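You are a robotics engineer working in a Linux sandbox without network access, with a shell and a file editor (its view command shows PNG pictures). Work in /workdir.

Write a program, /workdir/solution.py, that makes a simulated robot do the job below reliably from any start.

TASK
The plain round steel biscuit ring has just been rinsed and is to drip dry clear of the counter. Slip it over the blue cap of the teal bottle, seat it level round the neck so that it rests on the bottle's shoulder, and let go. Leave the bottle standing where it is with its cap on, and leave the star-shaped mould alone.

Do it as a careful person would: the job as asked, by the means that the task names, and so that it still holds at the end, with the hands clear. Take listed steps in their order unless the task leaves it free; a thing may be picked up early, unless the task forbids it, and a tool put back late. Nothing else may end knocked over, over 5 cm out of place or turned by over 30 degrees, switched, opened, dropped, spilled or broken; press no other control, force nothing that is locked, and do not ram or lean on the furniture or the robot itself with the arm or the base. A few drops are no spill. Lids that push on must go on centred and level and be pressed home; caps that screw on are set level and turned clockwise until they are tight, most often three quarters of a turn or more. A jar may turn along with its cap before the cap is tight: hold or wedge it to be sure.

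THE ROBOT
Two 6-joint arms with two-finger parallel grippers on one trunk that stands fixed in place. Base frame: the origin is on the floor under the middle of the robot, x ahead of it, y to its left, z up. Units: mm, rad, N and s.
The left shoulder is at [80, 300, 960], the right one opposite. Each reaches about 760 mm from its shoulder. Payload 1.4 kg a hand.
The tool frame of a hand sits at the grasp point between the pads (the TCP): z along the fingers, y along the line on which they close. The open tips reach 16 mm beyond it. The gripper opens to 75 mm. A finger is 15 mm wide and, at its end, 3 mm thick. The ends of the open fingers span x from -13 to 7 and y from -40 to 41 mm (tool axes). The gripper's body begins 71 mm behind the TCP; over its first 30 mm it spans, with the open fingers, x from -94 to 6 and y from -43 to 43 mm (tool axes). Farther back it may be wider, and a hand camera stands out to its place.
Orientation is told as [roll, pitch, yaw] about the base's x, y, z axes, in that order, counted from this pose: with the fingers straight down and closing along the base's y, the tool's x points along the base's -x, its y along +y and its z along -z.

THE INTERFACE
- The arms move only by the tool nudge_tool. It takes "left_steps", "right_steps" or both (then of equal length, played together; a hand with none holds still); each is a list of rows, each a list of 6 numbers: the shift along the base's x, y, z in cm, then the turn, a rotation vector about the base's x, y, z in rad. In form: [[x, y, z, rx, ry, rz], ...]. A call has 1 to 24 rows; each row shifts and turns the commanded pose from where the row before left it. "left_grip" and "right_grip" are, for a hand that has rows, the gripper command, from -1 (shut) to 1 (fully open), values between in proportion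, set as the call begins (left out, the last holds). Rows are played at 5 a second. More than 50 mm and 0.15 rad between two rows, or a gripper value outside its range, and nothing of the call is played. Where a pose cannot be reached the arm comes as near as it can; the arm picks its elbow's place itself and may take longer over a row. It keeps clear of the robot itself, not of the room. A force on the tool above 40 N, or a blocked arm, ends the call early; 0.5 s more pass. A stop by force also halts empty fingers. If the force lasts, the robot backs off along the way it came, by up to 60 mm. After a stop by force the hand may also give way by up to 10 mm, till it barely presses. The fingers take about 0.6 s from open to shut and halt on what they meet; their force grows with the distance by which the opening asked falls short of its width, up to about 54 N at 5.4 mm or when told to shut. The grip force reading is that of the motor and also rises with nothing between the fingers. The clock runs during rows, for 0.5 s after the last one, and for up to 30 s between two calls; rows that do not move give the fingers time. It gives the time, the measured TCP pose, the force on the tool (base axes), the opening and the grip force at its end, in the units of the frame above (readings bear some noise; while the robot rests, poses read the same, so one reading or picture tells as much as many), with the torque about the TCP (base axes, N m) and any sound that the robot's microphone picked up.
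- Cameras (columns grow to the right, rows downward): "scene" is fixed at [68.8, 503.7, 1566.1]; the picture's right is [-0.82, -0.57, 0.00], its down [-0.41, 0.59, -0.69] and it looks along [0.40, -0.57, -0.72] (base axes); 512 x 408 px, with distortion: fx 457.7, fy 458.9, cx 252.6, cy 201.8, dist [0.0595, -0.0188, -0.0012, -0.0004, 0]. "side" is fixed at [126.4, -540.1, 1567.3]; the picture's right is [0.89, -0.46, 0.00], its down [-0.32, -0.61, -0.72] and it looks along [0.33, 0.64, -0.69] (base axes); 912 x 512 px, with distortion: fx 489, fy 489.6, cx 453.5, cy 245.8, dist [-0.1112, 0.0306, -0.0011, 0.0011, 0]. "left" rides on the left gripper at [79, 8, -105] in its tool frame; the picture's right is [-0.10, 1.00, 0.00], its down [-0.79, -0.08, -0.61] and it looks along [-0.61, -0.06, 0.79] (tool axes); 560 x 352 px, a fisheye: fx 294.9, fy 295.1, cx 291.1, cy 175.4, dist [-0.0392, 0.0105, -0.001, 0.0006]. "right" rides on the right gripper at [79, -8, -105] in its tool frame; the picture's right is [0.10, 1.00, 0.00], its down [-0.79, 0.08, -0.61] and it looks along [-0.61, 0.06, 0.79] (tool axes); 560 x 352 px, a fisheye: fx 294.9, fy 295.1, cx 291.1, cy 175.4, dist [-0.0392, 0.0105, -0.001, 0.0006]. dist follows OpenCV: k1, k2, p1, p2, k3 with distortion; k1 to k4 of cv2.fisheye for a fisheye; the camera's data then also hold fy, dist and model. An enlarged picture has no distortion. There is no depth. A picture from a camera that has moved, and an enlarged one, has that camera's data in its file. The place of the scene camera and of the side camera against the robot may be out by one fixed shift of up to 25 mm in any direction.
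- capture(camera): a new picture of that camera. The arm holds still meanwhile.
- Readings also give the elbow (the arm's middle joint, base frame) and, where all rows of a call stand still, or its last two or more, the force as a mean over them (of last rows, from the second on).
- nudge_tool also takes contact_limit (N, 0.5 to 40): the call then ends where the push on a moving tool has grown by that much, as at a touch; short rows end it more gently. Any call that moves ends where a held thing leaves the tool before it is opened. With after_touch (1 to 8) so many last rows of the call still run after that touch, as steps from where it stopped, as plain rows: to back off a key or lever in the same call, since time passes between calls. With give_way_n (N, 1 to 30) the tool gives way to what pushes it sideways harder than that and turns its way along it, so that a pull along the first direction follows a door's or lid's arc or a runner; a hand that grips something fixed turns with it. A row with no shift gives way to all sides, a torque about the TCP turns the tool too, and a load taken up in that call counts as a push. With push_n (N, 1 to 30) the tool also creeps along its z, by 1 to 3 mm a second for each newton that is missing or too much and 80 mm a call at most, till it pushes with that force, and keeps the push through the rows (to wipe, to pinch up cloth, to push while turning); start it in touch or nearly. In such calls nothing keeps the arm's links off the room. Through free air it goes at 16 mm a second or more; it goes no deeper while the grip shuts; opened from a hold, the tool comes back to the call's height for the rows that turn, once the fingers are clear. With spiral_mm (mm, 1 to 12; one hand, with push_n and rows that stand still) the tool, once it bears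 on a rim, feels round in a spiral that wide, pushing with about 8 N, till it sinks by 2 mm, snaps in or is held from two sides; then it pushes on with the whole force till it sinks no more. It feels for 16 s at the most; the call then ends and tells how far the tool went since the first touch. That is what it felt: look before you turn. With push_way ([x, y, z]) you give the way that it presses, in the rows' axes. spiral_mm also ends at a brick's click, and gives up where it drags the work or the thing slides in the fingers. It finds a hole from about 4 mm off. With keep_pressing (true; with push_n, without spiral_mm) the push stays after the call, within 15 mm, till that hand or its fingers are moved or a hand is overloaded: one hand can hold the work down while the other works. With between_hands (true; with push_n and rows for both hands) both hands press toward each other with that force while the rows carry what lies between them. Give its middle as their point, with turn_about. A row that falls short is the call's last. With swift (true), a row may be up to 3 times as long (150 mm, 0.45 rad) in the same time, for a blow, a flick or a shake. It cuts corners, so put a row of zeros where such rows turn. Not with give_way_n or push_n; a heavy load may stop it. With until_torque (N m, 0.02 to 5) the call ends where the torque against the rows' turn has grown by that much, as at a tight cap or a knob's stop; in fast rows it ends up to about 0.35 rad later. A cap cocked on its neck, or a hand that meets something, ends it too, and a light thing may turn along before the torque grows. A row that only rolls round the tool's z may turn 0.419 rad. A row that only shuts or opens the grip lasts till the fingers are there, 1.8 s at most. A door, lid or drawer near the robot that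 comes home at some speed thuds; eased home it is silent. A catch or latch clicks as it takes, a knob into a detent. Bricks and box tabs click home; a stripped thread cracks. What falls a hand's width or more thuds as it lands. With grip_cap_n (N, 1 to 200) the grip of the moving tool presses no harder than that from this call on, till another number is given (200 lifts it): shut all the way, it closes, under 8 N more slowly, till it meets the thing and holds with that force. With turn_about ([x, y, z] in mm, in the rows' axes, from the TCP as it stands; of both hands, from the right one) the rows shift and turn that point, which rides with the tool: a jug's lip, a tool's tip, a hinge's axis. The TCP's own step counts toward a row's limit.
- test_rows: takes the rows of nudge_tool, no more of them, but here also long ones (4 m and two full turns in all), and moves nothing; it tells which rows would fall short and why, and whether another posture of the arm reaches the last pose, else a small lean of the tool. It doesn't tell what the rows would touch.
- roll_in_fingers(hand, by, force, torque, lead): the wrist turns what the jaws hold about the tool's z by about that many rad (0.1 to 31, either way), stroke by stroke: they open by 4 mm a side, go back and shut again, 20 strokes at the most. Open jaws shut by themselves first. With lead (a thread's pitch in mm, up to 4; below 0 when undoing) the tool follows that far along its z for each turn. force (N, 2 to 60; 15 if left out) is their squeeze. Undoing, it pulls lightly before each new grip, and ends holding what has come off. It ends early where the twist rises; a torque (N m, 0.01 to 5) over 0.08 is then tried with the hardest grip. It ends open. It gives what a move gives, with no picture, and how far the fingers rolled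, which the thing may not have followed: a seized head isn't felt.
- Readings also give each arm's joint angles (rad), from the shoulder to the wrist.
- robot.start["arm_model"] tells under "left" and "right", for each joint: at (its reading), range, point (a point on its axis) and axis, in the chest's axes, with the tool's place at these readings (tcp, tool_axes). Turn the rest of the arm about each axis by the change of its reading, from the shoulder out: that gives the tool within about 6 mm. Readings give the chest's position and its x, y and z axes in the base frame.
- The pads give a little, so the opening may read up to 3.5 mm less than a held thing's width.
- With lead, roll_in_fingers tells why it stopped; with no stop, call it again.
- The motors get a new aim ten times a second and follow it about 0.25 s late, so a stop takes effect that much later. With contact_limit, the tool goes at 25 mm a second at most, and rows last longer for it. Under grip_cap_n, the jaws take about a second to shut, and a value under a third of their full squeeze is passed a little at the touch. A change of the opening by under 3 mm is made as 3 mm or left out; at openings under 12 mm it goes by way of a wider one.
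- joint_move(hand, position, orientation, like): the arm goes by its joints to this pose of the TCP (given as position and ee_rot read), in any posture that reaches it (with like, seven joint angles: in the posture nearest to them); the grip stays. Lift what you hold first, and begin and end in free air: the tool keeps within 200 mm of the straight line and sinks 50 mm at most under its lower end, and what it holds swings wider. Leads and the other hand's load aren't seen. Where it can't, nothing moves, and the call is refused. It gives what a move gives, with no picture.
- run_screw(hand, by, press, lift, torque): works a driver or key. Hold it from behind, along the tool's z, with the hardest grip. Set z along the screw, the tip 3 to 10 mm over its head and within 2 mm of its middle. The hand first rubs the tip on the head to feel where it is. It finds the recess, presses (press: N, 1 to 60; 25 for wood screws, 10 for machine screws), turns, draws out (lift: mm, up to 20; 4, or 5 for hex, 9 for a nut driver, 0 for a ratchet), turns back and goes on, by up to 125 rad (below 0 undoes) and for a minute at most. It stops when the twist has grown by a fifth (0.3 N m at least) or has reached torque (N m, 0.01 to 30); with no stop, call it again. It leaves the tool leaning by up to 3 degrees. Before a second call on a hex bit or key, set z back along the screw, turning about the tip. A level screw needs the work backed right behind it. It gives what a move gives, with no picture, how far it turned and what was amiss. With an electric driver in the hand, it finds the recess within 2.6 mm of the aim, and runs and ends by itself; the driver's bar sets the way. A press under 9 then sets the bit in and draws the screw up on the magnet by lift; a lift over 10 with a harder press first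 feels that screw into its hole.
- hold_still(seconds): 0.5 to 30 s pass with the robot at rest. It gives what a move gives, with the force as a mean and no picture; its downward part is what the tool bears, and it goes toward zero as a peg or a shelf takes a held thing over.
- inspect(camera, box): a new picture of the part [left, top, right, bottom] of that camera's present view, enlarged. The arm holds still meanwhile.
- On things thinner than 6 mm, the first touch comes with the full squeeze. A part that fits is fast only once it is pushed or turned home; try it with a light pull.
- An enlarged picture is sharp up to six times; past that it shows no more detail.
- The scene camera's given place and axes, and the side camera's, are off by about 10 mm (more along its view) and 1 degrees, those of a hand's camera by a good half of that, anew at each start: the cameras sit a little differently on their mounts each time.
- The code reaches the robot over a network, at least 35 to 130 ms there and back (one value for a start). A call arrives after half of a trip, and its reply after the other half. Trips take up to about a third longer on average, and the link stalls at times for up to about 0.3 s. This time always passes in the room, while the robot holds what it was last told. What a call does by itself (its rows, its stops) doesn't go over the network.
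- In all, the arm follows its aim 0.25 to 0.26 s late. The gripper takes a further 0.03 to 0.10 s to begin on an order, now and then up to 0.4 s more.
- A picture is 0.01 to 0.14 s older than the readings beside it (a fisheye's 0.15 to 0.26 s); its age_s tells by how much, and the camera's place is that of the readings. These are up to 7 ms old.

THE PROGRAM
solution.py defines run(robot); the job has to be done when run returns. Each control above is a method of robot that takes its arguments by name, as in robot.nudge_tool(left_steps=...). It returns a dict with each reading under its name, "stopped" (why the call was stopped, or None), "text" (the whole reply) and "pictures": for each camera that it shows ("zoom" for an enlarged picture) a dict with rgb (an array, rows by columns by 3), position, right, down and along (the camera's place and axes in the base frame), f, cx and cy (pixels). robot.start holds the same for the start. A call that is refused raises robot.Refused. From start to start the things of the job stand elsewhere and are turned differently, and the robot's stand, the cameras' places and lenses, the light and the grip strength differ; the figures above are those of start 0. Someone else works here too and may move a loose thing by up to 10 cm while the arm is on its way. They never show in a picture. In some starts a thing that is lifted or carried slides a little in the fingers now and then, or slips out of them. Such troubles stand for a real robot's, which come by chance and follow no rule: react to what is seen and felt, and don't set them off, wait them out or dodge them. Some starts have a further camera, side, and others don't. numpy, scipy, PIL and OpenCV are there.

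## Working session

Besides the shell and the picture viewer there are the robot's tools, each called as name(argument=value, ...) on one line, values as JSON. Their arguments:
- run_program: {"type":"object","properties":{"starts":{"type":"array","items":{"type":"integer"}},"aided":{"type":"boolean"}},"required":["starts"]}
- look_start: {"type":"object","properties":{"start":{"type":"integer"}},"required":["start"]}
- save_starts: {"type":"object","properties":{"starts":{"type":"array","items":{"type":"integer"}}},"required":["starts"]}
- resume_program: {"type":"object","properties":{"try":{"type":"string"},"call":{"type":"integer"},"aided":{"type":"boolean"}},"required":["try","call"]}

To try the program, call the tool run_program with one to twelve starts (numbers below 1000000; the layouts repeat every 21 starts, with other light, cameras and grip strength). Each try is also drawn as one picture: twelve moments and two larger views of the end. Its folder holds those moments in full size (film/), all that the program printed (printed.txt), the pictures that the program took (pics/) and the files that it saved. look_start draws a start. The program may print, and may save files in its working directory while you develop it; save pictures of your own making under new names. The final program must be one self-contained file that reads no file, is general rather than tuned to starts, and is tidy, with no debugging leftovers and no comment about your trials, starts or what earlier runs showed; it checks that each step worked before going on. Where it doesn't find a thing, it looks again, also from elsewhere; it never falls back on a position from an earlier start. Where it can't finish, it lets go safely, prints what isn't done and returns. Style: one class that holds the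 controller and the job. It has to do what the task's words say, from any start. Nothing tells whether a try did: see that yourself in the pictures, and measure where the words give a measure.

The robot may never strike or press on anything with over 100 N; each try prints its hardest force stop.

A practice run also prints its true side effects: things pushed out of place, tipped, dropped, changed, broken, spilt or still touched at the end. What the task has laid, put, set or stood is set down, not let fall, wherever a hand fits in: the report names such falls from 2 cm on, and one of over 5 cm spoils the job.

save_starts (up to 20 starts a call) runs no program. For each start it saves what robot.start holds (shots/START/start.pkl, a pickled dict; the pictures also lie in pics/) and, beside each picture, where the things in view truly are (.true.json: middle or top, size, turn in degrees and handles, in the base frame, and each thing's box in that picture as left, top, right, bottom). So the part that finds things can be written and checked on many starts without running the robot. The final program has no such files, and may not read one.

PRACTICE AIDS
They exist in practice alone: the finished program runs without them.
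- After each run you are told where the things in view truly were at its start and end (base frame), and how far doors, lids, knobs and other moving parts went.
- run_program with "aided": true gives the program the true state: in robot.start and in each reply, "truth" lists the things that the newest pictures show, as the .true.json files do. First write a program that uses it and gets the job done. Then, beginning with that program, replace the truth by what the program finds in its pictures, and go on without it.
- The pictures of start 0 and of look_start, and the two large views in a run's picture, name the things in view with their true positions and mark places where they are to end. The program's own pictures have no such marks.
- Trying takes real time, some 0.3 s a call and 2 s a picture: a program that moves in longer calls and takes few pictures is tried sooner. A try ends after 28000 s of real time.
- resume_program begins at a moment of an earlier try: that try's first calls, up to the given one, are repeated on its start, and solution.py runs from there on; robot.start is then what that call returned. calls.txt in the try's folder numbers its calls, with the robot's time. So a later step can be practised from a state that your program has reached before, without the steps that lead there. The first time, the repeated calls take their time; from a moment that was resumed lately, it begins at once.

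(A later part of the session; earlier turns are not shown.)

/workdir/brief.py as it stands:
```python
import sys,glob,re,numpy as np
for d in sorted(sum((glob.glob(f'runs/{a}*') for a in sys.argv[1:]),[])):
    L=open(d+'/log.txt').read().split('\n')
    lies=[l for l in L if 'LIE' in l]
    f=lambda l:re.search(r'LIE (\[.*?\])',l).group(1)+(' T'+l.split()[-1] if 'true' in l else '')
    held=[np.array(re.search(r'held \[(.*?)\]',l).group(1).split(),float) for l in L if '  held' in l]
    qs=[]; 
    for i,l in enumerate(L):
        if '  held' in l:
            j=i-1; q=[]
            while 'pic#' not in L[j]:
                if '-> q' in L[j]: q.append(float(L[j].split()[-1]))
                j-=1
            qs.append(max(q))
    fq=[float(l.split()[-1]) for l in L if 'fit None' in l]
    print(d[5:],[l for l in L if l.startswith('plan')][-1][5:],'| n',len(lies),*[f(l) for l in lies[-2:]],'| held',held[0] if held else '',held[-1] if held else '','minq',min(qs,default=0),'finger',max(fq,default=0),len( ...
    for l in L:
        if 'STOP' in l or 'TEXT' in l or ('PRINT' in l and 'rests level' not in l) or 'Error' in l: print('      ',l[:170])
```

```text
truly, parts that move: terminal confirm key slides from 0 (shut) to 4 (open) mm: -0 at the start, -0 to -0 on the way, -0 at the end; terminal zero key slides from 0 (shut) to 4 (open) mm: -0 at the start, -0 to -0 on the way, -0 at the end; terminal clear key slides from 0 (shut) to 4 (open) mm: -0 at the start, -0 to -0 on the way, -0 at the end; cash drawer slides from 0 (shut) to 272 (open) mm: 0 at the start, 0 to 0 on the way, 0 at the end; terminal nine key slides from 0 (shut) to 4 (open) mm: -0 at the start, -0 to -0 on the way, -0 at the end; terminal eight key slides from 0 (shut) to 4 (open) mm: -0 at the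 start, -0 to -0 on the way, -0 at the end; terminal seven key slides from 0 (shut) to 4 (open) mm: -0 at the start, -0 to -0 on the way, -0 at the end; terminal four key slides from 0 (shut) to 4 (open) mm: -0 at the start, -0 to -0 on the way, -0 at the end
The ring rests level on the bottle's shoulder.

start 28: the program ran to its end; ended at 51 s after 32 calls; force stops 0; side effects: none; picture: runs/016_start28/film.png
truly, at the start (base frame, mm): round biscuit mould middle [640.0, 140.0, 909.0], turned -90.0 degrees; hand gel bottle middle [580.0, 270.0, 958.0], turned -90.0 degrees; lid middle [580.0, 270.0, 1011.0], turned -90.0 degrees; fried pastel middle [632.0, 442.0, 916.0], turned -85.0 degrees; coin middle [600.0, -100.0, 901.0], turned -90.0 degrees; debit card middle [570.0, 50.0, 900.0], turned -78.0 degrees; cash drawer middle [696.0, -400.0, 941.0], slid to 0.0 (shut 0.0, open 272.0); pastel tray middle [630.0, 550.0, 907.0], turned -90.0 degrees; fried pastel middle [629.0, 550.0, 916.0], turned -87.0 degrees; till zero key middle [680.0, -412.0, 1045.0], slid to -0.0 (shut 0.0, open 4.0); till drawer key middle [605.0, -550.0, 1020.0], turned to 0.0 degrees (shut 0.0, open 90.0); till total key middle [700.0, -510.0, 1045.0], slid to -0.0 (shut 0.0, open 4.0); star biscuit mould middle [680.0, 7.0, 909.0], turned -90.0 degrees; terminal confirm key middle [757.0, -98.0, 931.0], slid to -0.0 (shut 0.0, open 4.0); fried pastel middle [630.0, 659.0, 916.0], turned -88.0 degrees; terminal zero key middle [757.0, -70.0, 931.0], slid to -0.0 (shut 0.0, open 4.0)
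truly, at the end (base frame, mm): round biscuit mould middle [581.0, 270.0, 992.0], turned -77.0 degrees; hand gel bottle middle [580.0, 270.0, 958.0], turned -90.0 degrees; lid middle [580.0, 270.0, 1011.0], turned -90.0 degrees; coin middle [600.0, -100.0, 901.0], turned -90.0 degrees; fried pastel middle [632.0, 442.0, 916.0], turned -85.0 degrees; cash drawer middle [696.0, -400.0, 941.0], slid to 0.0 (shut 0.0, open 272.0); till zero key middle [680.0, -412.0, 1045.0], slid to -0.0 (shut 0.0, open 4.0); till drawer key middle [605.0, -550.0, 1020.0], turned to 0.0 degrees (shut 0.0, open 90.0); debit card middle [570.0, 50.0, 900.0], turned -78.0 degrees; till one key middle [712.0, -380.0, 1045.0], slid to -0.0 (shut 0.0, open 4.0); till two key middle [712.0, -412.0, 1045.0], slid to -0.0 (shut 0.0, open 4.0); fried pastel middle [629.0, 550.0, 916.0], turned -87.0 degrees; till three key middle [712.0, -444.0, 1045.0], slid to -0.0 (shut 0.0, open 4.0); pastel tray middle [630.0, 550.0, 907.0], turned -90.0 degrees; till four key middle [744.0, -380.0, 1045.0], slid to -0.0 (shut 0.0, open 4.0); till total key middle [700.0, -510.0, 1045.0], slid to -0.0 (shut 0.0, open 4.0)
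truly, parts that move: cash drawer slides from 0 (shut) to 272 (open) mm: 0 at the start, 0 to 0 on the way, 0 at the end; till zero key slides from 0 (shut) to 4 (open) mm: -0 at the start, -0 to -0 on the way, -0 at the end; till drawer key turns from 0 (shut) to 90 (open) degrees: 0 at the start, 0 to 0 on the way, 0 at the end; till total key slides from 0 (shut) to 4 (open) mm: -0 at the start, -0 to -0 on the way, -0 at the end; terminal confirm key slides from 0 (shut) to 4 (open) mm: -0 at the start, -0 to -0 on the way, -0 at the end; terminal zero key slides from 0 (shut) to 4 (open) mm: -0 at the start, -0 to -0 on the way, -0 at the end; terminal nine key slides from 0 (shut) to 4 (open) mm: -0 at the start, -0 to -0 on the way, -0 at the end; till one key slides from 0 (shut) to 4 (open) mm: -0 at the start, -0 to -0 on the way, -0 at the end
The ring rests level on the bottle's shoulder.

start 29: the program ran to its end; ended at 66 s after 42 calls; force stops 0; side effects: none; picture: runs/016_start29/film.png
truly, at the start (base frame, mm): round biscuit mould middle [640.0, -110.0, 909.0], turned -90.0 degrees; hand gel bottle middle [580.0, 20.0, 958.0], turned -90.0 degrees; debit card middle [570.0, -200.0, 900.0], turned -78.0 degrees; coin middle [600.0, -350.0, 901.0], turned -90.0 degrees; pastel tray middle [630.0, 300.0, 907.0], turned -90.0 degrees; fried pastel middle [629.0, 300.0, 916.0], turned -87.0 degrees; fried pastel middle [630.0, 409.0, 916.0], turned -88.0 degrees; fried pastel middle [632.0, 192.0, 916.0], turned -85.0 degrees; star biscuit mould middle [680.0, -243.0, 909.0], turned -90.0 degrees; lid middle [580.0, 20.0, 1011.0], turned -90.0 degrees; terminal clear key middle [757.0, -292.0, 931.0], slid to -0.0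 (shut 0.0, open 4.0); terminal zero key middle [757.0, -320.0, 931.0], slid to -0.0 (shut 0.0, open 4.0); terminal confirm key middle [757.0, -348.0, 931.0], slid to -0.0 (shut 0.0, open 4.0); warm display switch middle [579.0, 630.0, 945.0], turned to 0.0 degrees (shut 0.0, open 60.0); terminal seven key middle [782.0, -292.0, 931.0], slid to -0.0 (shut 0.0, open 4.0); terminal eight key middle [782.0, -320.0, 931.0], slid to -0.0 (shut 0.0, open 4.0)
truly, at the end (base frame, mm): round biscuit mould middle [580.0, 20.0, 992.0], turned -76.0 degrees; hand gel bottle middle [580.0, 20.0, 958.0], turned -90.0 degrees; pastel tray middle [630.0, 300.0, 907.0], turned -90.0 degrees; fried pastel middle [629.0, 300.0, 916.0], turned -87.0 degrees; fried pastel middle [630.0, 409.0, 916.0], turned -88.0 degrees; fried pastel middle [632.0, 192.0, 916.0], turned -85.0 degrees; debit card middle [570.0, -200.0, 900.0], turned -78.0 degrees; coin middle [600.0, -350.0, 901.0], turned -90.0 degrees; star biscuit mould middle [680.0, -243.0, 909.0], turned -90.0 degrees; lid middle [580.0, 20.0, 1011.0], turned -90.0 degrees; terminal clear key middle [757.0, -292.0, 931.0], slid to -0.0 (shut 0.0, open 4.0); terminal zero key middle [757.0, -320.0, 931.0], slid to -0.0 (shut 0.0, open 4.0); terminal confirm key middle [757.0, -348.0, 931.0], slid to -0.0 (shut 0.0, open 4.0); warm display switch middle [579.0, 630.0, 945.0], turned to 0.0 degrees (shut 0.0, open 60.0); terminal seven key middle [782.0, -292.0, 931.0], slid to -0.0 (shut 0.0, open 4.0); terminal eight key middle [782.0, -320.0, 931.0], slid to -0.0 (shut 0.0, open 4.0)
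truly, parts that move: terminal clear key slides from 0 (shut) to 4 (open) mm: -0 at the start, -0 to -0 on the way, -0 at the end; terminal zero key slides from 0 (shut) to 4 (open) mm: -0 at the start, -0 to -0 on the way, -0 at the end; terminal confirm key slides from 0 (shut) to 4 (open) mm: -0 at the start, -0 to -0 on the way, -0 at the end; warm display switch turns from 0 (shut) to 60 (open) degrees: 0 at the start, 0 to 0 on the way, 0 at the end; terminal seven key slides from 0 (shut) to 4 (open) mm: -0 at the start, -0 to -0 on the way, -0 at the end; terminal eight key slides from 0 (shut) to 4 (open) mm: -0 at the start, -0 to -0 on the way, -0 at the end; terminal four key slides from 0 (shut) to 4 (open) mm: -0 at the start, -0 to -0 on the way, -0 at the end
The ring rests level on the bottle's shoulder.

start 30: the program ran to its end; ended at 64 s after 40 calls; force stops 0; side effects: none; picture: runs/016_start30/film.png
truly, at the start (base frame, mm): round biscuit mould middle [590.0, -10.0, 909.0], turned -90.0 degrees; hand gel bottle middle [530.0, 120.0, 958.0], turned -90.0 degrees; coin middle [550.0, -250.0, 901.0], turned -90.0 degrees; fried pastel middle [582.0, 292.0, 916.0], turned -85.0 degrees; pastel tray middle [580.0, 400.0, 907.0], turned -90.0 degrees; fried pastel middle [579.0, 400.0, 916.0], turned -87.0 degrees; debit card middle [520.0, -100.0, 900.0], turned -78.0 degrees; lid middle [530.0, 120.0, 1011.0], turned -90.0 degrees; fried pastel middle [580.0, 509.0, 916.0], turned -88.0 degrees; star biscuit mould middle [630.0, -143.0, 909.0], turned -90.0 degrees; terminal confirm key middle [707.0, -248.0, 931.0], slid to -0.0 (shut 0.0, open 4.0); terminal zero key middle [707.0, -220.0, 931.0], slid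 to -0.0 (shut 0.0, open 4.0); terminal clear key middle [707.0, -192.0, 931.0], slid to -0.0 (shut 0.0, open 4.0); cash drawer middle [646.0, -550.0, 941.0], slid to 0.0 (shut 0.0, open 272.0); terminal nine key middle [732.0, -248.0, 931.0], slid to -0.0 (shut 0.0, open 4.0); terminal eight key middle [732.0, -220.0, 931.0], slid to -0.0 (shut 0.0, open 4.0)
truly, at the end (base frame, mm): round biscuit mould middle [531.0, 119.0, 992.0], turned -93.0 degrees; hand gel bottle middle [531.0, 120.0, 958.0], turned -90.0 degrees; lid middle [531.0, 120.0, 1011.0], turned -90.0 degrees; coin middle [550.0, -250.0, 901.0], turned -90.0 degrees; fried pastel middle [582.0, 292.0, 916.0], turned -85.0 degrees; fried pastel middle [579.0, 400.0, 916.0], turned -87.0 degrees; pastel tray middle [580.0, 400.0, 907.0], turned -90.0 degrees; debit card middle [520.0, -100.0, 900.0], turned -78.0 degrees; fried pastel middle [580.0, 509.0, 916.0], turned -88.0 degrees; star biscuit mould middle [630.0, -143.0, 909.0], turned -90.0 degrees; terminal confirm key middle [707.0, -248.0, 931.0], slid to -0.0 (shut 0.0, open 4.0); terminal zero key middle [707.0, -220.0, 931.0], slid to -0.0 (shut 0.0, open 4.0); terminal clear key middle [707.0, -192.0, 931.0], slid to -0.0 (shut 0.0, open 4.0); cash drawer middle [646.0, -550.0, 941.0], slid to 0.0 (shut 0.0, open 272.0); terminal nine key middle [732.0, -248.0, 931.0], slid to -0.0 (shut 0.0, open 4.0); terminal eight key middle [732.0, -220.0, 931.0], slid to -0.0 (shut 0.0, open 4.0)
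truly, parts that move: terminal confirm key slides from 0 (shut) to 4 (open) mm: -0 at the start, -0 to -0 on the way, -0 at the end; terminal zero key slides from 0 (shut) to 4 (open) mm: -0 at the start, -0 to -0 on the way, -0 at the end; terminal clear key slides from 0 (shut) to 4 (open) mm: -0 at the start, -0 to -0 on the way, -0 at the end; cash drawer slides from 0 (shut) to 272 (open) mm: 0 at the start, 0 to 0 on the way, 0 at the end; terminal nine key slides from 0 (shut) to 4 (open) mm: -0 at the start, -0 to -0 on the way, -0 at the end; terminal eight key slides from 0 (shut) to 4 (open) mm: -0 at the start, -0 to -0 on the way, -0 at the end; terminal seven key slides from 0 (shut) to 4 (open) mm: -0 at the start, -0 to -0 on the way, -0 at the end; terminal four key slides from 0 (shut) to 4 (open) mm: -0 at the start, -0 to -0 on the way, -0 at the end
The ring rests level on the bottle's shoulder.

start 31: the program ran to its end; ended at 65 s after 39 calls; force stops 0; side effects: none; picture: runs/016_start31/film.png
truly, at the start (base frame, mm): round biscuit mould middle [590.0, -10.0, 909.0], turned -90.0 degrees; hand gel bottle middle [530.0, 120.0, 958.0], turned -90.0 degrees; coin middle [550.0, -250.0, 901.0], turned -90.0 degrees; fried pastel middle [582.0, 292.0, 916.0], turned -85.0 degrees; pastel tray middle [580.0, 400.0, 907.0], turned -90.0 degrees; fried pastel middle [579.0, 400.0, 916.0], turned -87.0 degrees; debit card middle [520.0, -100.0, 900.0], turned -78.0 degrees; lid middle [530.0, 120.0, 1011.0], turned -90.0 degrees; fried pastel middle [580.0, 509.0, 916.0], turned -88.0 degrees; star biscuit mould middle [630.0, -143.0, 909.0], turned -90.0 degrees; terminal confirm key middle [707.0, -248.0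, 931.0], slid to -0.0 (shut 0.0, open 4.0); terminal zero key middle [707.0, -220.0, 931.0], slid to -0.0 (shut 0.0, open 4.0); terminal clear key middle [707.0, -192.0, 931.0], slid to -0.0 (shut 0.0, open 4.0); cash drawer middle [646.0, -550.0, 941.0], slid to 0.0 (shut 0.0, open 272.0); terminal nine key middle [732.0, -248.0, 931.0], slid to -0.0 (shut 0.0, open 4.0); terminal eight key middle [732.0, -220.0, 931.0], slid to -0.0 (shut 0.0, open 4.0)
truly, at the end (base frame, mm): round biscuit mould middle [530.0, 120.0, 992.0], turned -75.0 degrees; hand gel bottle middle [530.0, 120.0, 958.0], turned -90.0 degrees; coin middle [550.0, -250.0, 901.0], turned -90.0 degrees; fried pastel middle [582.0, 292.0, 916.0], turned -85.0 degrees; pastel tray middle [580.0, 400.0, 907.0], turned -90.0 degrees; fried pastel middle [579.0, 400.0, 916.0], turned -87.0 degrees; debit card middle [520.0, -100.0, 900.0], turned -78.0 degrees; lid middle [530.0, 120.0, 1011.0], turned -90.0 degrees; till one key middle [662.0, -530.0, 1045.0], slid to -0.0 (shut 0.0, open 4.0); star biscuit mould middle [630.0, -143.0, 909.0], turned -90.0 degrees; till zero key middle [630.0, -562.0, 1045.0], slid to -0.0 (shut 0.0, open 4.0); terminal confirm key middle [707.0, -248.0, 931.0], slid to -0.0 (shut 0.0, open 4.0); terminal zero key middle [707.0, -220.0, 931.0], slid to -0.0 (shut 0.0, open 4.0); terminal clear key middle [707.0, -192.0, 931.0], slid to -0.0 (shut 0.0, open 4.0); fried pastel middle [580.0, 509.0, 916.0], turned -88.0 degrees; till four key middle [694.0, -530.0, 1045.0], slid to -0.0 (shut 0.0, open 4.0)
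truly, parts that move: terminal confirm key slides from 0 (shut) to 4 (open) mm: -0 at the start, -0 to -0 on the way, -0 at the end; terminal zero key slides from 0 (shut) to 4 (open) mm: -0 at the start, -0 to -0 on the way, -0 at the end; terminal clear key slides from 0 (shut) to 4 (open) mm: -0 at the start, -0 to -0 on the way, -0 at the end; cash drawer slides from 0 (shut) to 272 (open) mm: 0 at the start, 0 to 0 on the way, 0 at the end; terminal nine key slides from 0 (shut) to 4 (open) mm: -0 at the start, -0 to -0 on the way, -0 at the end; terminal eight key slides from 0 (shut) to 4 (open) mm: -0 at the start, -0 to -0 on the way, -0 at the end; till zero key slides from 0 (shut) to 4 (open) mm: -0 at the start, -0 to -0 on the way, -0 at the end; till one key slides from 0 (shut) to 4 (open) mm: -0 at the start, -0 to -0 on the way, -0 at the end
The ring rests level on the bottle's shoulder.

start 32: the program ran to its end; ended at 60 s after 41 calls; force stops 0; side effects: none; picture: runs/016_start32/film.png
truly, at the start (base frame, mm): round biscuit mould middle [640.0, 140.0, 909.0], turned -90.0 degrees; hand gel bottle middle [580.0, 270.0, 958.0], turned -90.0 degrees; lid middle [580.0, 270.0, 1011.0], turned -90.0 degrees; fried pastel middle [632.0, 442.0, 916.0], turned -85.0 degrees; coin middle [600.0, -100.0, 901.0], turned -90.0 degrees; debit card middle [570.0, 50.0, 900.0], turned -78.0 degrees; cash drawer middle [696.0, -400.0, 941.0], slid to 0.0 (shut 0.0, open 272.0); pastel tray middle [630.0, 550.0, 907.0], turned -90.0 degrees; fried pastel middle [629.0, 550.0, 916.0], turned -87.0 degrees; till zero key middle [680.0, -412.0, 1045.0], slid to -0.0 (shut 0.0, open 4.0); till drawer key middle [605.0,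 -550.0, 1020.0], turned to 0.0 degrees (shut 0.0, open 90.0); till one key middle [712.0, -380.0, 1045.0], slid to -0.0 (shut 0.0, open 4.0); till two key middle [712.0, -412.0, 1045.0], slid to -0.0 (shut 0.0, open 4.0); till three key middle [712.0, -444.0, 1045.0], slid to -0.0 (shut 0.0, open 4.0); till four key middle [744.0, -380.0, 1045.0], slid to -0.0 (shut 0.0, open 4.0); till five key middle [744.0, -412.0, 1045.0], slid to -0.0 (shut 0.0, open 4.0)
truly, at the end (base frame, mm): round biscuit mould middle [584.0, 270.0, 992.0], turned -78.0 degrees; hand gel bottle middle [584.0, 270.0, 958.0], turned -90.0 degrees; lid middle [584.0, 270.0, 1011.0], turned -90.0 degrees; coin middle [600.0, -100.0, 901.0], turned -90.0 degrees; fried pastel middle [632.0, 442.0, 916.0], turned -85.0 degrees; cash drawer middle [696.0, -400.0, 941.0], slid to 0.0 (shut 0.0, open 272.0); till zero key middle [680.0, -412.0, 1045.0], slid to -0.0 (shut 0.0, open 4.0); till drawer key middle [605.0, -550.0, 1020.0], turned to 0.0 degrees (shut 0.0, open 90.0); debit card middle [570.0, 50.0, 900.0], turned -78.0 degrees; till one key middle [712.0, -380.0, 1045.0], slid to -0.0 (shut 0.0, open 4.0); till two key middle [712.0, -412.0, 1045.0], slid to -0.0 (shut 0.0, open 4.0); fried pastel middle [629.0, 550.0, 916.0], turned -87.0 degrees; till three key middle [712.0, -444.0, 1045.0], slid to -0.0 (shut 0.0, open 4.0); pastel tray middle [630.0, 550.0, 907.0], turned -90.0 degrees; till four key middle [744.0, -380.0, 1045.0], slid to -0.0 (shut 0.0, open 4.0); till five key middle [744.0, -412.0, 1045.0], slid to -0.0 (shut 0.0, open 4.0)
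truly, parts that move: cash drawer slides from 0 (shut) to 272 (open) mm: 0 at the start, 0 to 0 on the way, 0 at the end; till zero key slides from 0 (shut) to 4 (open) mm: -0 at the start, -0 to -0 on the way, -0 at the end; till drawer key turns from 0 (shut) to 90 (open) degrees: 0 at the start, 0 to 0 on the way, 0 at the end; till one key slides from 0 (shut) to 4 (open) mm: -0 at the start, -0 to -0 on the way, -0 at the end; till two key slides from 0 (shut) to 4 (open) mm: -0 at the start, -0 to -0 on the way, -0 at the end; till three key slides from 0 (shut) to 4 (open) mm: -0 at the start, -0 to -0 on the way, -0 at the end; till four key slides from 0 (shut) to 4 (open) mm: -0 at the start, -0 to -0 on the way, -0 at the end; till five key slides from 0 (shut) to 4 (open) mm: -0 at the start, -0 to -0 on the way, -0 at the end
The ring rests level on the bottle's shoulder.
```

```bash
cd /workdir && python brief.py 016
```

```text
016_start21 left 38 12 True | n 4 [ 1.5 27.3  0.7] T1 [ 1.8 26.6  1.2] T1 | held [ 8.2  0.7 -7. ] [  7.4   0.4 -11.2] minq 0.74 finger 0.94 1 retakes 0
016_start22 left 38 0 True | n 4 [ 0.7 27.6  0.2] T1 [ 0.3 27.9  1.1] T1 | held [ 7.5  0.2 -7. ] [ 6.   0.4 -7.2] minq 0.72 finger 0.94 3 retakes 0
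016_start23 left 38 12 True | n 4 [ 1.3 27.4  0.3] T0 [ 2.1 26.5  0.9] T1 | held [10.5 -0.1 -7.6] [10.3 -0.1 -7.2] minq 0.61 finger 0.98 1 retakes 0
016_start24 right 47 0 True | n 4 [ 0.2 26.9  0.8] T1 [ 0.6 27.5  2.1] T2 | held [ 8.7 -0.4 -5.2] [  8.   -0.3 -10.7] minq 0.74 finger 0.92 1 retakes 0
016_start25 left 41 12 True | n 4 [ 2.7 27.2  0.3] T0 [ 1.6 27.4  1.6] T2 | held [ 8.4  0.4 -7.6] [ 7.6  0.3 -7.4] minq 0.67 finger 0.91 6 retakes 0
016_start26 left 38 0 True | n 4 [ 1.7 27.7  0.3] T0 [ 0.7 27.3  0.3] T1 | held [ 9.   0.1 -8.6] [ 10.4   0.4 -13.7] minq 0.75 finger 0.82 6 retakes 0
016_start27 left 41 12 True | n 4 [ 1.6 27.6  0.2] T0 [ 2.  26.8  0.6] T0 | held [ 8.7  0.1 -7.5] [  8.6   0.2 -10.1] minq 0.78 finger 0.91 2 retakes 0
016_start28 left 38 0 True | n 4 [ 1.2 27.5  0.1] T0 [ 1.1 27.1  0.9] T1 | held [ 8.3  0.1 -6.9] [ 7.7  0.1 -6.9] minq 0.69 finger 0.9 5 retakes 0
016_start29 right 49 0 True | n 4 [ 0.7 27.6  0.7] T0 [ 0.7 27.7  1.1] T1 | held [ 8.6 -0.1 -7.1] [ 9.3 -0.3 -6.5] minq 0.76 finger 0.97 1 retakes 0
016_start30 left 38 12 True | n 4 [ 2.4 27.1  0.7] T1 [ 2.2 26.5  3. ] T3 | held [ 7.8  0.2 -7. ] [ 7.2  0.3 -7. ] minq 0.67 finger 0.82 6 retakes 0
016_start31 right 49 0 True | n 4 [ 0.7 27.5  0.9] T1 [ 1.2 28.   1.1] T0 | held [ 7.2  0.1 -7. ] [ 8.7  0.  -7.1] minq 0.77 finger 0.94 1 retakes 0
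016_start32 left 38 0 True | n 5 [ 0.3 27.7  0.4] T0 [ 1.1 27.1  0.5] T0 | held [ 9.4  0.4 -6.5] [ 8.3  0.5 -6.5] minq 0.7 finger 0.89 6 retakes 0
```

```bash
cd /workdir; sed -n '1,/pick t/p' runs/016_start31/log.txt | grep -v -e "-> q" | cut -c1-140; grep -c "to \[" runs/016_start*/log.txt | tr '\n' ' '; for d in runs/016_*; do sed -n '/grasp t/,/held/p' $d/log.txt | grep " to \[" | awk '{print}' | sed 's/.*err \(\[[^]]*\]\).*/\1/' | tr -s ' ' | tr '\n' ' '; echo; done
```

```text
[0] survey t=0.0
[1]  pic#0 scene  true ring [590. -10. 909.] cap [ 530.  120. 1019.]
[2]  pic#1 scene zoom true ring [590. -10. 909.] cap [ 530.  120. 1019.]
    fit cap [517.2 102.4 974.4] err [-12.8 -17.6 -44.6] ax [ 1.2 -0.5] true 0 q 0.61
    fit cap [515.2 104.6 978.7] err [-14.8 -15.4 -40.3] ax [ 1.2 -0.7] true 0 q 0.74
    fit ring [511.7  96.7 952.9] err [-78.3 106.7  43.9] ax [ 0.6 -2.7] true 0 q 0.23
    fit ring [511.   97.2 957.4] err [-79.  107.2  48.4] ax [ 15.5 -22.3] true 0 q 0.32
[3]  pic#2 scene zoom true ring [590. -10. 909.] cap [ 530.  120. 1019.]
    fit ring [565.8 -16.  883.4] err [-24.2  -6.  -25.6] ax [ 1.4 -1.4] true 0 q 0.75
    fit ring [565.3 -15.4 884.4] err [-24.7  -5.4 -24.6] ax [ 1.4 -1.5] true 0 q 0.77
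plan right 41 0 True
[3] stand_back t=0.0
[4]  to [ 306.4 -299.9  984.5] tilt 15.0 err [-0.4  1.3  0.5] [ 0.1 -0.2  0.1] F [2.2, -1.0, -0.4] w 75.0
[5]  to [ 368.8  -78.4 1120.1] tilt 35.0 err [-1.4  0.1 -1.3] [ 0.1  0.1 -0. ] F [-2.8, -2.6, -4.3] w 75.0
[6]  pic#3 right zoom camoff [  79.9   -7.7 -104. ] true ring [590. -10. 909.] cap [ 530.  120. 1019.]
    fit None [ 368.   -74.4 1106.9] ax [-38.1 -27.5] q 0.94
[7]  pic#4 right  camoff [  79.9   -7.7 -104.1] true ring [590. -10. 909.] cap [ 530.  120. 1019.]
[8]  pic#5 right zoom camoff [  79.9   -7.7 -104.1] true ring [590. -10. 909.] cap [ 530.  120. 1019.]
    fit cap [ 529.2  129.5 1019.7] err [-0.8  9.5  0.7] ax [ 0.5 -0.2] true 0 q 0.83
    fit cap [ 528.6  129.  1020. ] err [-1.4  9.   1. ] ax [ 0.6 -0.1] true 0 q 0.83
    fit ring [536.8 123.6 996.3] err [-53.2 133.6  87.3] ax [1.6 1. ] true 0 q 0.32
    fit ring [ 523.7  136.5 1002.2] err [-66.3 146.5  93.2] ax [ 8.5 20.5] true 0 q 0.45
[9]  pic#6 right zoom camoff [  79.8   -7.6 -104. ] true ring [590. -10. 909.] cap [ 530.  120. 1019.]
    fit ring [587.4  -1.1 911.7] err [-2.6  8.9  2.7] ax [0.9 0.1] true 0 q 0.73
    fit ring [587.4  -1.1 911.7] err [-2.6  8.9  2.7] ax [0.9 0.1] true 0 q 0.73
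    bias [ 0.3 -0.5 -0.2] mount [ 4.6  2.8 11.4]
plan right 49 0 True
[9] pick t=9.1
runs/016_start21/log.txt:18 runs/016_start22/log.txt:13 runs/016_start23/log.txt:17 runs/016_start24/log.txt:19 runs/016_start25/log.txt:20 runs/016_start26/log.txt:20 runs/016_start27/log.txt:16 runs/016_start28/log.txt:13 runs/016_start29/log.txt:16 runs/016_start30/log.txt:20 runs/016_start31/log.txt:20 runs/016_start32/log.txt:20 [ 1. -1.7 4.5] [-0.9 -0.3 1.7] [ 0. -2. 2.2] [-0.6 -1. 1.8] [-0.7 -1.1 1.9] [-0.5 -0.4 2.6] 
[-1.8 -0.2 -0. ] 
[-2.2 -0.1 1.1] [-0.8 -0.1 0.6] 
[-0.6 0.8 2.8] [-0.1 -1. 2.8] [-0.5 0.7 1.9] [0.1 1.1 2.2] [0.4 0.5 1.6] 
[-0.4 0.3 4. ] [-0.4 0.3 4. ] [-0.4 0.3 4. ] [-0.3 0.4 3.9] [ 0.2 -0. 2.4] [0.2 0.2 2.2] [0.2 0.1 2.1] [0.2 0.1 2. ] 
[0.9 0.5 4.4] [0.9 0.6 4.2] [0.8 0.5 4. ] [1. 1.1 3.7] [1.6 1.1 1.5] [1.5 1. 1.6] [1.5 0.9 1.6] [1.4 0.7 1.6] 
[-0.9 -0. 2. ] [-0.9 0.1 2. ] [-0.8 0.2 2. ] [-0.7 0.2 2. ] 
[-0.9 -0.3 0.1] 
[ 0.1 -0.1 1.4] 
[-0.9 0.4 3.3] [ 2.9 -1.7 1.4] [ 1. -0.7 1.7] [0.2 0.1 2.9] [ 0.5 -2.7 3. ] [ 1.7 -0.6 3. ] [ 0. -2.6 2.9] [ 1.2 -0.5 2. ] 
[-1.7 0.1 1.1] [-1.6 0.1 1. ] 
[-1. 0.7 4.9] [-0.4 0.4 3.3] [-0.5 -0.4 1.4] [ 1.2 -0.5 1.5] [ 1.1 -0.5 0.6] 
```

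```bash
cd /workdir && ls && cat build.sh && cat vis.py
```

```text
__pycache__
aided_old.py
brief.py
build.sh
cal.py
core.py
devtail.py
exp1.py
exp2.py
job.py
job_a.py
kin.py
mont.py
pics
prof.py
runs
shots
show.py
sol_dev.py
solution.py
start0
summ.py
t1.py
t10.py
t11.py
t12.py
t13.py
t2.py
t3.py
t4.py
t5.py
t6.py
t7.py
t8.py
t9.py
vis.py
vis_a.py
xlib.py
#!/bin/sh
cd /workdir
cat vis.py job.py > core.py
if [ "$1" = final ]; then cp core.py solution.py; else cat core.py devtail.py $2 > solution.py; fi
python -m py_compile solution.py && python -m pyflakes core.py 2>/dev/null; wc -l solution.py
import cv2
import numpy as np
from scipy.linalg import block_diag
from scipy.spatial.transform import Rotation

UP = np.array([0.0, 0.0, 1.0])
RING_RADIUS, RING_HEIGHT = 25.55, 18.0
# The bottle's outline as (depth under the cap's top, radius).
CAP_RADIUS, CAP_HEIGHT, BOTTLE_HEIGHT = 14.9, 16.0, 119.0
BODY = np.array([[23, 16.05], [50, 32.2], [53, 33.7], [56, 34.6], [61, 35.5], [112, 35.5]])
SEAT_DEPTH = 27.5  # of the seated ring's middle under the cap's top

HANDS = ("left", "right")
DOWN = np.diag([-1.0, 1.0, -1.0])
LEVER = 200.0  # mm that count as much as one rad
LEAD_UP = np.array([3, 7, 0, 5, 5, 3, 4]) * 1e-3
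LEAD_DOWN = np.array([3, 13, 0, 5, 5, 3, 4]) * 1e-3
CLOSE_BOX = [165, 0, 405, 220]
STAND_OFF = np.array([3.0, 0.0, 72.0])  # the cap's top in the tool's frame when the hand faces the bottle
WORK_MIDDLE, WORK_SPAN = np.array([550.0, 0.0, 0.0]), (270, 500)  # what the two arms reach of a counter
OVER_CAP = 32.0  # height of the carried ring's middle over the cap
GRIP_FORCE = 40
GRASP_BEHIND, GRASP_OVER = 9.0, 5.5  # the TCP from the ring's middle
TILTS = (38, 41, 44, 47, 49)  # past the last, the hand's camera would touch the counter
SWINGS = np.radians([0, -12, 12, -24, 24, -36, 36, -50, 50])
# Balls (x, y, z, radius) in tool axes that enclose the open fingers, the gripper's body and its camera.
HAND_SHAPE = np.array(
    [[x, side * y, z, radius] for side in (-1, 1)
     for x, y, z, radius in ((-4, 39, 12, 6), (-8, 40, -12, 11), (-18, 40, -42, 16), (-15, 32, -85, 22), (-70, 32, -85, 25))]
    + [[-44, 0, -130, 40], [-44, 0, -180, 45], [30, 0, -120, 14], [79, 0, -105, 26]], float)


def unit(v):
    return v / np.linalg.norm(v, axis=-1, keepdims=True)


def turn(vector):
    return cv2.Rodrigues(np.asarray(vector, float))[0]


def turn_of(matrix):
    return Rotation.from_matrix(matrix).as_rotvec()


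def axes_of(pic):
    return np.array([pic["right"], pic["down"], pic["along"]])


def lens_gain(pic, r):
    """By how much the lens scales a pinhole radius r."""
    k = pic.get("dist")
    if k is None:
        return np.ones_like(r)
    if pic["model"] == "fisheye":
        t = np.arctan(r)
        return t * np.polyval([k[3], k[2], k[1], k[0], 1], t * t) / np.maximum(r, 1e-9)
    return np.polyval([k[4], k[1], k[0], 1], np.minimum(r * r, 2.0))


def project(pic, points):
    """Pixels of points given in the base frame."""
    local = (points - pic["position"]) @ axes_of(pic).T
    flat = local[..., :2] / np.maximum(local[..., 2:], 1e-3)
    flat = flat * lens_gain(pic, np.linalg.norm(flat, axis=-1, keepdims=True))
    return flat * [pic["f"], pic.get("fy", pic["f"])] + [pic["cx"], pic["cy"]]


def ray(pic, pixel):
    """Unit direction, in the base frame, in which a pixel looks."""
    seen = (np.asarray(pixel, float) - [pic["cx"], pic["cy"]]) / [pic["f"], pic.get("fy", pic["f"])]
    flat = seen
    for _ in range(30):
        flat = seen / lens_gain(pic, np.linalg.norm(flat, keepdims=True))
    return unit(np.append(flat, 1.0) @ axes_of(pic))


def inside(pic, pixels, margin=0.0):
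    """Which pixels lie in the picture and not in its hidden part."""
    rows, columns = pic["rgb"].shape[:2]
    within = np.all((pixels >= margin) & (pixels <= np.array([columns, rows]) - 1 - margin), axis=-1)
    return within & (sample(pic["hidden"], pixels) == 0) if "hidden" in pic else within


def sample(image, pixels):
    """Values of an image at an array of pixels."""
    flat = pixels.reshape(-1, pixels.shape[-2], 2).astype(np.float32)
    values = cv2.remap(image, flat, None, cv2.INTER_LINEAR, borderMode=cv2.BORDER_REPLICATE)
    return values.reshape(pixels.shape[:-1] + image.shape[2:])


def facing(pic, centre, axis):
    """Axes of a round thing (toward the camera, across, its own) and the camera's place in them."""
    sight = pic["position"] - centre
    toward = unit(sight - axis * (sight @ axis))
    return np.array([toward, np.cross(axis, toward), axis]), sight @ toward, sight @ axis


def arc(radius, height, angles):
    points = np.c_[radius * np.cos(angles), radius * np.sin(angles), np.full(len(angles), height)]
    return points, np.c_[-np.sin(angles), np.cos(angles), np.zeros(len(angles))]


def ring_outline(pic, centre, axis):
    """Points and tangents of the ring's edges that the camera sees; centre is the ring's middle."""
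    frame, far, high = facing(pic, centre, axis)
    half, angles = RING_HEIGHT / 2, np.linspace(-np.pi, np.pi, 72, endpoint=False)
    parts = []
    for height in (half, -half):
        points, tangents = arc(RING_RADIUS, height, angles)
        sight = [far, 0, high] - points
        share = -2 * np.sum(points[:, :2] * sight[:, :2], 1) / np.sum(sight[:, :2] ** 2, 1)
        seen = (share <= 0) | (np.abs(height + share * sight[:, 2]) > half + 0.5)
        parts.append((points[seen], tangents[seen]))
    side = np.arccos(min(1.0, RING_RADIUS / far))
    for height in np.linspace(-half + 1.5, half - 1.5, 9):
        parts.append((arc(RING_RADIUS, height, np.array([-side, side]))[0], np.tile(UP, (2, 1))))
    points, tangents = map(np.vstack, zip(*parts))
    return centre + points @ frame, tangents @ frame


def bottle_outline(pic, top, axis):
    """Points and tangents of the bottle's edges that the camera sees; top is the middle of the cap's top."""
    frame, far, high = facing(pic, top, axis)
    depths = np.r_[np.arange(2.0, CAP_HEIGHT - 1, 1.5), np.arange(BODY[0, 0] + 1, BODY[-1, 0], 2.0)]
    radii = np.where(depths < CAP_HEIGHT, CAP_RADIUS, np.interp(depths, *BODY.T))
    slopes = np.interp(depths + 0.5, *BODY.T) - np.interp(depths - 0.5, *BODY.T)
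    cosines = (radii - slopes * (depths + high)) / far
    parts = []
    for depth, radius, slope, cosine in zip(depths, radii, slopes, cosines):
        if abs(cosine) < 0.9:
            points, _ = arc(radius, -depth, np.arccos(cosine) * np.array([-1, 1]))
            parts.append((points, unit(np.c_[slope * points[:, :2] / radius, [-1, -1]])))
    half_circle = np.linspace(-1.25, 1.25, 17)
    parts.append(arc(CAP_RADIUS - 0.6, -0.2, half_circle + (np.pi if high > 0 else 0)))
    parts.append(arc(CAP_RADIUS - 0.2, -CAP_HEIGHT, half_circle))
    parts.append(arc(BODY[-1, 1] - 0.8, 1.5 - BOTTLE_HEIGHT, half_circle))
    points, tangents = map(np.vstack, zip(*parts))
    return top + points @ frame, tangents @ frame


def edge_image(pic):
    """The picture with its shadows lifted."""
    return cv2.GaussianBlur(np.log(pic["rgb"].astype(np.float32) + 25), (0, 0), 0.7) * 100


def colour_image(pic):
    """How much more green and blue than red each pixel holds."""
    rgb = cv2.GaussianBlur(pic["rgb"].astype(np.float32), (0, 0), 0.7)
    return np.maximum(rgb[..., 1:] - rgb[..., :1], 0)


def normals_at(pic, points, tangents):
    pixels = project(pic, points)
    along = project(pic, points + 0.2 * tangents) - pixels
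    return pixels, unit(along[..., ::-1] * [1, -1] + 1e-9)


def edges_across(image, pixels, normals, reach):
    """Edge strength along each normal, and the offsets at which it was taken."""
    offsets = np.arange(-reach - 1, reach + 1.01, 0.5)
    line = pixels[:, None] + offsets[:, None] * normals[:, None]
    aside = normals[:, None, ::-1] * [1, -1]
    profile = np.mean([sample(image, line + k * aside) for k in (-2, -1, 0, 1, 2)], 0)
    return np.linalg.norm(profile[:, 3:-1] - profile[:, 1:-3], axis=-1), offsets[2:-2]


def tilt_axes(axis):
    first = unit(np.cross(axis, UP if abs(axis[2]) < 0.7 else [0.0, 1.0, 0.0]))
    return np.array([first, np.cross(axis, first)])


def refine(pic, image, outline, centre, axis, prior, reaches=(6, 4, 3, 2, 2, 2)):
    """Pull an outline onto the nearest edges; also gives the share of it that lies on edges, on its worse side.
    prior: (centre, axis, spread in mm, spread in rad)."""
    about = tilt_axes(prior[1])
    stiffness = np.r_[np.ones(3) / prior[2], np.ones(2) / prior[3]] ** 2
    for reach in reaches:
        points, tangents = outline(pic, centre, axis)
        pixels, normals = normals_at(pic, points, tangents)
        seen = inside(pic, pixels, 4)
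        if seen.sum() < 20:
            return centre, axis, 0.0
        points, pixels, normals = points[seen], pixels[seen], normals[seen]
        strength, offsets = edges_across(image, pixels, normals, reach)
        weighed = strength * np.exp(-0.5 * (offsets / reach) ** 2)
        share = (weighed / (weighed.max(1, keepdims=True) + 1e-9)) ** 6
        found = share @ offsets / (share.sum(1) + 1e-9)
        weight = weighed.max(1) ** 2 / (weighed.max(1) ** 2 + 5.0 ** 2)
        motions = [np.broadcast_to(m, points.shape) for m in np.eye(3)] + [np.cross(a, points - centre) for a in about]
        slope = np.array([np.sum((project(pic, points + 1e-3 * m) - pixels) * normals, 1) * 1e3 for m in motions]).T
        off_prior = np.r_[centre - prior[0], about @ np.cross(prior[1], axis)]
        step = np.zeros(5)
        for _ in range(4):
            trust = weight / (1 + ((found - slope @ step) / (0.3 * reach)) ** 2)
            weighted = slope.T * trust / 4
            step = np.linalg.solve(weighted @ slope + np.diag(stiffness), weighted @ found - stiffness * off_prior)
        centre, axis = centre + step[:3], turn(step[3:] @ about) @ axis
    matched = (weight * (np.abs(found - slope @ step) < 1.0))[np.argsort(pixels[:, 0])]
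    return centre, axis, min(half.mean() for half in np.array_split(matched, 2))


def fit(pic, image, outline, centre, axis, spread, lean, deep=1.0):
    """Place, axis and share of the outline found, for a thing within about spread mm (deep times that along the
    line of sight) and lean rad of a guess. Trial poses are bred from the best, then pulled onto the edges."""
    sight, random = unit(centre - pic["position"]), np.random.default_rng(0)
    points, tangents = (part[::2] for part in outline(pic, centre, axis))
    scatter = block_diag(spread * (np.eye(3) + (deep - 1) * np.outer(sight, sight)), lean * tilt_axes(axis))
    trials = np.zeros((1, 6))
    for count, width, blur in ((5000, 1.0, 2.5), (20, 0.25, 2.0), (20, 0.1, 1.2)):
        trials = np.repeat(trials[:100], count, 0)
        trials += width * random.normal(size=(len(trials), 5)) @ scatter
        moved = points + trials[:, None, :3] + np.cross(trials[:, None, 3:], points - centre)
        pixels, normals = normals_at(pic, moved, tangents)
        soft, across = cv2.GaussianBlur(image, (0, 0), blur), 1.3 * blur * normals
        step = np.linalg.norm(sample(soft, pixels + across) - sample(soft, pixels - across), axis=-1)
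        trials = trials[np.argsort(-np.mean(step / (step + 15) * inside(pic, pixels), 1))]
    prior = (centre, axis, spread * deep, lean)
    starts = [np.zeros(6), *trials[[0, 1, 3, 7, 15, 30, 60, 120, 240, 480]]]
    fits = [refine(pic, image, outline, centre + start[:3], turn(start[3:]) @ axis, prior) for start in starts]
    return max(fits, key=lambda found: found[2])


def fit_ring(pic, centre, axis, spread, lean, deep=1.0):
    """Like fit, for the ring; the share is marked down unless the near wall is in view and plain from top to bottom."""
    image = edge_image(pic)
    centre, axis, quality = fit(pic, image, ring_outline, centre, axis, spread, lean, deep)
    wall = np.stack([arc(RING_RADIUS, height, np.linspace(-0.9, 0.9, 25))[0] for height in np.linspace(-6, 6, 6)], 1)
    pixels = project(pic, centre + wall @ facing(pic, centre, axis)[0])
    rough = np.abs(np.diff(sample(image, pixels).mean(-1), 2, axis=1)).mean()
    return centre, axis, quality * inside(pic, pixels).mean() * np.interp(rough, [7, 13], [1, 0.3])


# One open finger's outline as the hand camera sees it: (x, distance outward from the pad, z) in tool axes.
FINGER = np.array([[-1.3, 9.2, -3.2], [2.5, 2.4, 15.6], [2.3, 0.6, 16.2], [-1.0, 0.4, 18.8], [-10.0, 0.4, 18.5], [-16.0, 0.4, 12.0]])


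def finger_outline(rotation, width):
    """An outline function for both fingertips of a hand that is turned and opened so."""
    points, tangents = [], []
    for side in (-1, 1):
        corners = (FINGER + [0, width / 2, 0]) * [1, side, 1]
        for start, end, count in zip(corners, corners[1:], (14, 8, 4, 8, 6)):
            points.extend(np.linspace(start, end, count + 2)[1:-1])
            tangents.extend([unit(end - start)] * count)
    points, tangents = np.array(points) @ rotation.T, np.array(tangents) @ rotation.T

    def outline(pic, tcp, axis):
        roll = turn(np.cross(rotation[:, 0], axis))
        return tcp + points @ roll.T, tangents @ roll.T
    return outline


def around(pic, centres, pattern):
    """Pixels of a pattern (toward the camera, across, up) laid round each of the centres."""
    toward = unit((pic["position"] - centres) * [1, 1, 0])
    frames = np.stack([toward, np.cross(UP, toward), np.broadcast_to(UP, toward.shape)], 1)
    return project(pic, centres[:, None] + pattern @ frames)


def bottle_guesses(pic):
    """(likeness, top of the cap) for each blue patch, by how well a teal bottle fits under it; best first."""
    red, green, blue = np.moveaxis(cv2.GaussianBlur(pic["rgb"], (0, 0), 0.8).astype(np.float32) + 6, -1, 0)
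    is_blue = (blue > 1.5 * green) & (blue > 1.7 * red)
    is_teal = (green > 1.25 * red) & (blue > 1.1 * red) & (blue < 1.5 * green)
    masks = np.dstack([is_blue, is_teal]).astype(np.float32)
    body = np.array([[0, t * np.interp(d, *BODY.T), -d] for d in range(42, 112, 8) for t in (-0.9, -0.8, 0, 0.8, 0.9)])
    beside = np.array([[0, t * BODY[-1, 1], -d] for d in range(56, 112, 8) for t in (-1.2, -1.1, 1.1, 1.2)])
    cap = np.array([[0, t * CAP_RADIUS, -d] for d in (3, 7, 11) for t in (-0.7, 0, 0.7)])
    beside_cap = np.array([[0, t * CAP_RADIUS, -d] for d in (3, 7, 11) for t in (-1.4, 1.4)])
    _, _, stats, middles = cv2.connectedComponentsWithStats(is_blue.astype(np.uint8))
    guesses = []
    for area, middle in zip(stats[1:, 4], middles[1:]):
        if area >= 12:
            size = pic["f"] * 29 / np.sqrt(area)
            tops = pic["position"] + np.outer(size * np.geomspace(0.6, 1.4, 30), ray(pic, middle)) + UP * CAP_HEIGHT / 2
            share = [sample(masks, around(pic, tops, part)).mean(1) for part in (body, beside, cap, beside_cap)]
            likeness = np.maximum(share[0] - share[1], 0)[:, 1] * np.maximum(share[2] - share[3], 0)[:, 0]
            best = likeness >= 0.95 * likeness.max()
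            guesses.append((float(likeness.max()), tops[best].mean(0)))
    return sorted((guess for guess in guesses if guess[0] > 0.15), key=lambda guess: -guess[0])


def ring_guesses(pic, middle, span, count=5):
    """(likeness, centre) of the places within span mm of middle, at its height, that look most like a smooth grey
    wall standing on the brighter counter; best first."""
    steps = [np.arange(-s, s + 1, 2.5) for s in span]
    centres = middle + np.stack(np.meshgrid(*steps, [0.0]), -1).reshape(-1, 3)
    centres = centres[inside(pic, project(pic, centres), 6)]
    angles = np.linspace(-np.pi, np.pi, 24, endpoint=False)
    wall, _ = arc(RING_RADIUS, 0, angles)
    rise = -np.outer(np.cos(angles), UP)
    pattern = np.stack([wall - 4 * rise, wall, wall + 4 * rise]
                       + [wall * (1 + gap / RING_RADIUS) + rise * RING_HEIGHT / 2 for gap in (5, 9, 13)]
                       + [wall * [0.1, 0.5, 0]], 1)
    broad = np.abs(np.cos(angles)) > 0.45
    image = np.log(pic["rgb"].astype(np.float32) + 10)
    likeness = np.zeros(len(centres))
    for first in range(0, len(centres), 4000):
        part = slice(first, first + 4000)
        values = sample(image, around(pic, centres[part], pattern.reshape(-1, 3))).reshape(-1, 24, 7, 3)
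        step = values[:, :, 3:6].mean(2) - values[:, :, :3].mean(2)
        darker = step.mean(-1).reshape(-1, 8, 3).mean(-1)
        rough = values[:, broad, :3].mean(-1).std(-1).mean(1)
        tinted = np.ptp(step.mean(1), axis=-1)
        hollow = values[:, :, 6].mean((1, 2)) - values[:, :, :3].mean((1, 2, 3))
        likeness[part] = (np.minimum(darker, 0.4).mean(1) + np.minimum(hollow, 0.2)
                          - 2 * rough - np.maximum(tinted - 0.1, 0))
    guesses = []
    while len(guesses) < count and likeness.size and likeness.max() > 0:
        best = likeness.argmax()
        guesses.append((float(likeness[best]), centres[best]))
        likeness[np.linalg.norm(centres - centres[best], axis=1) < 25] = 0
    return guesses
```

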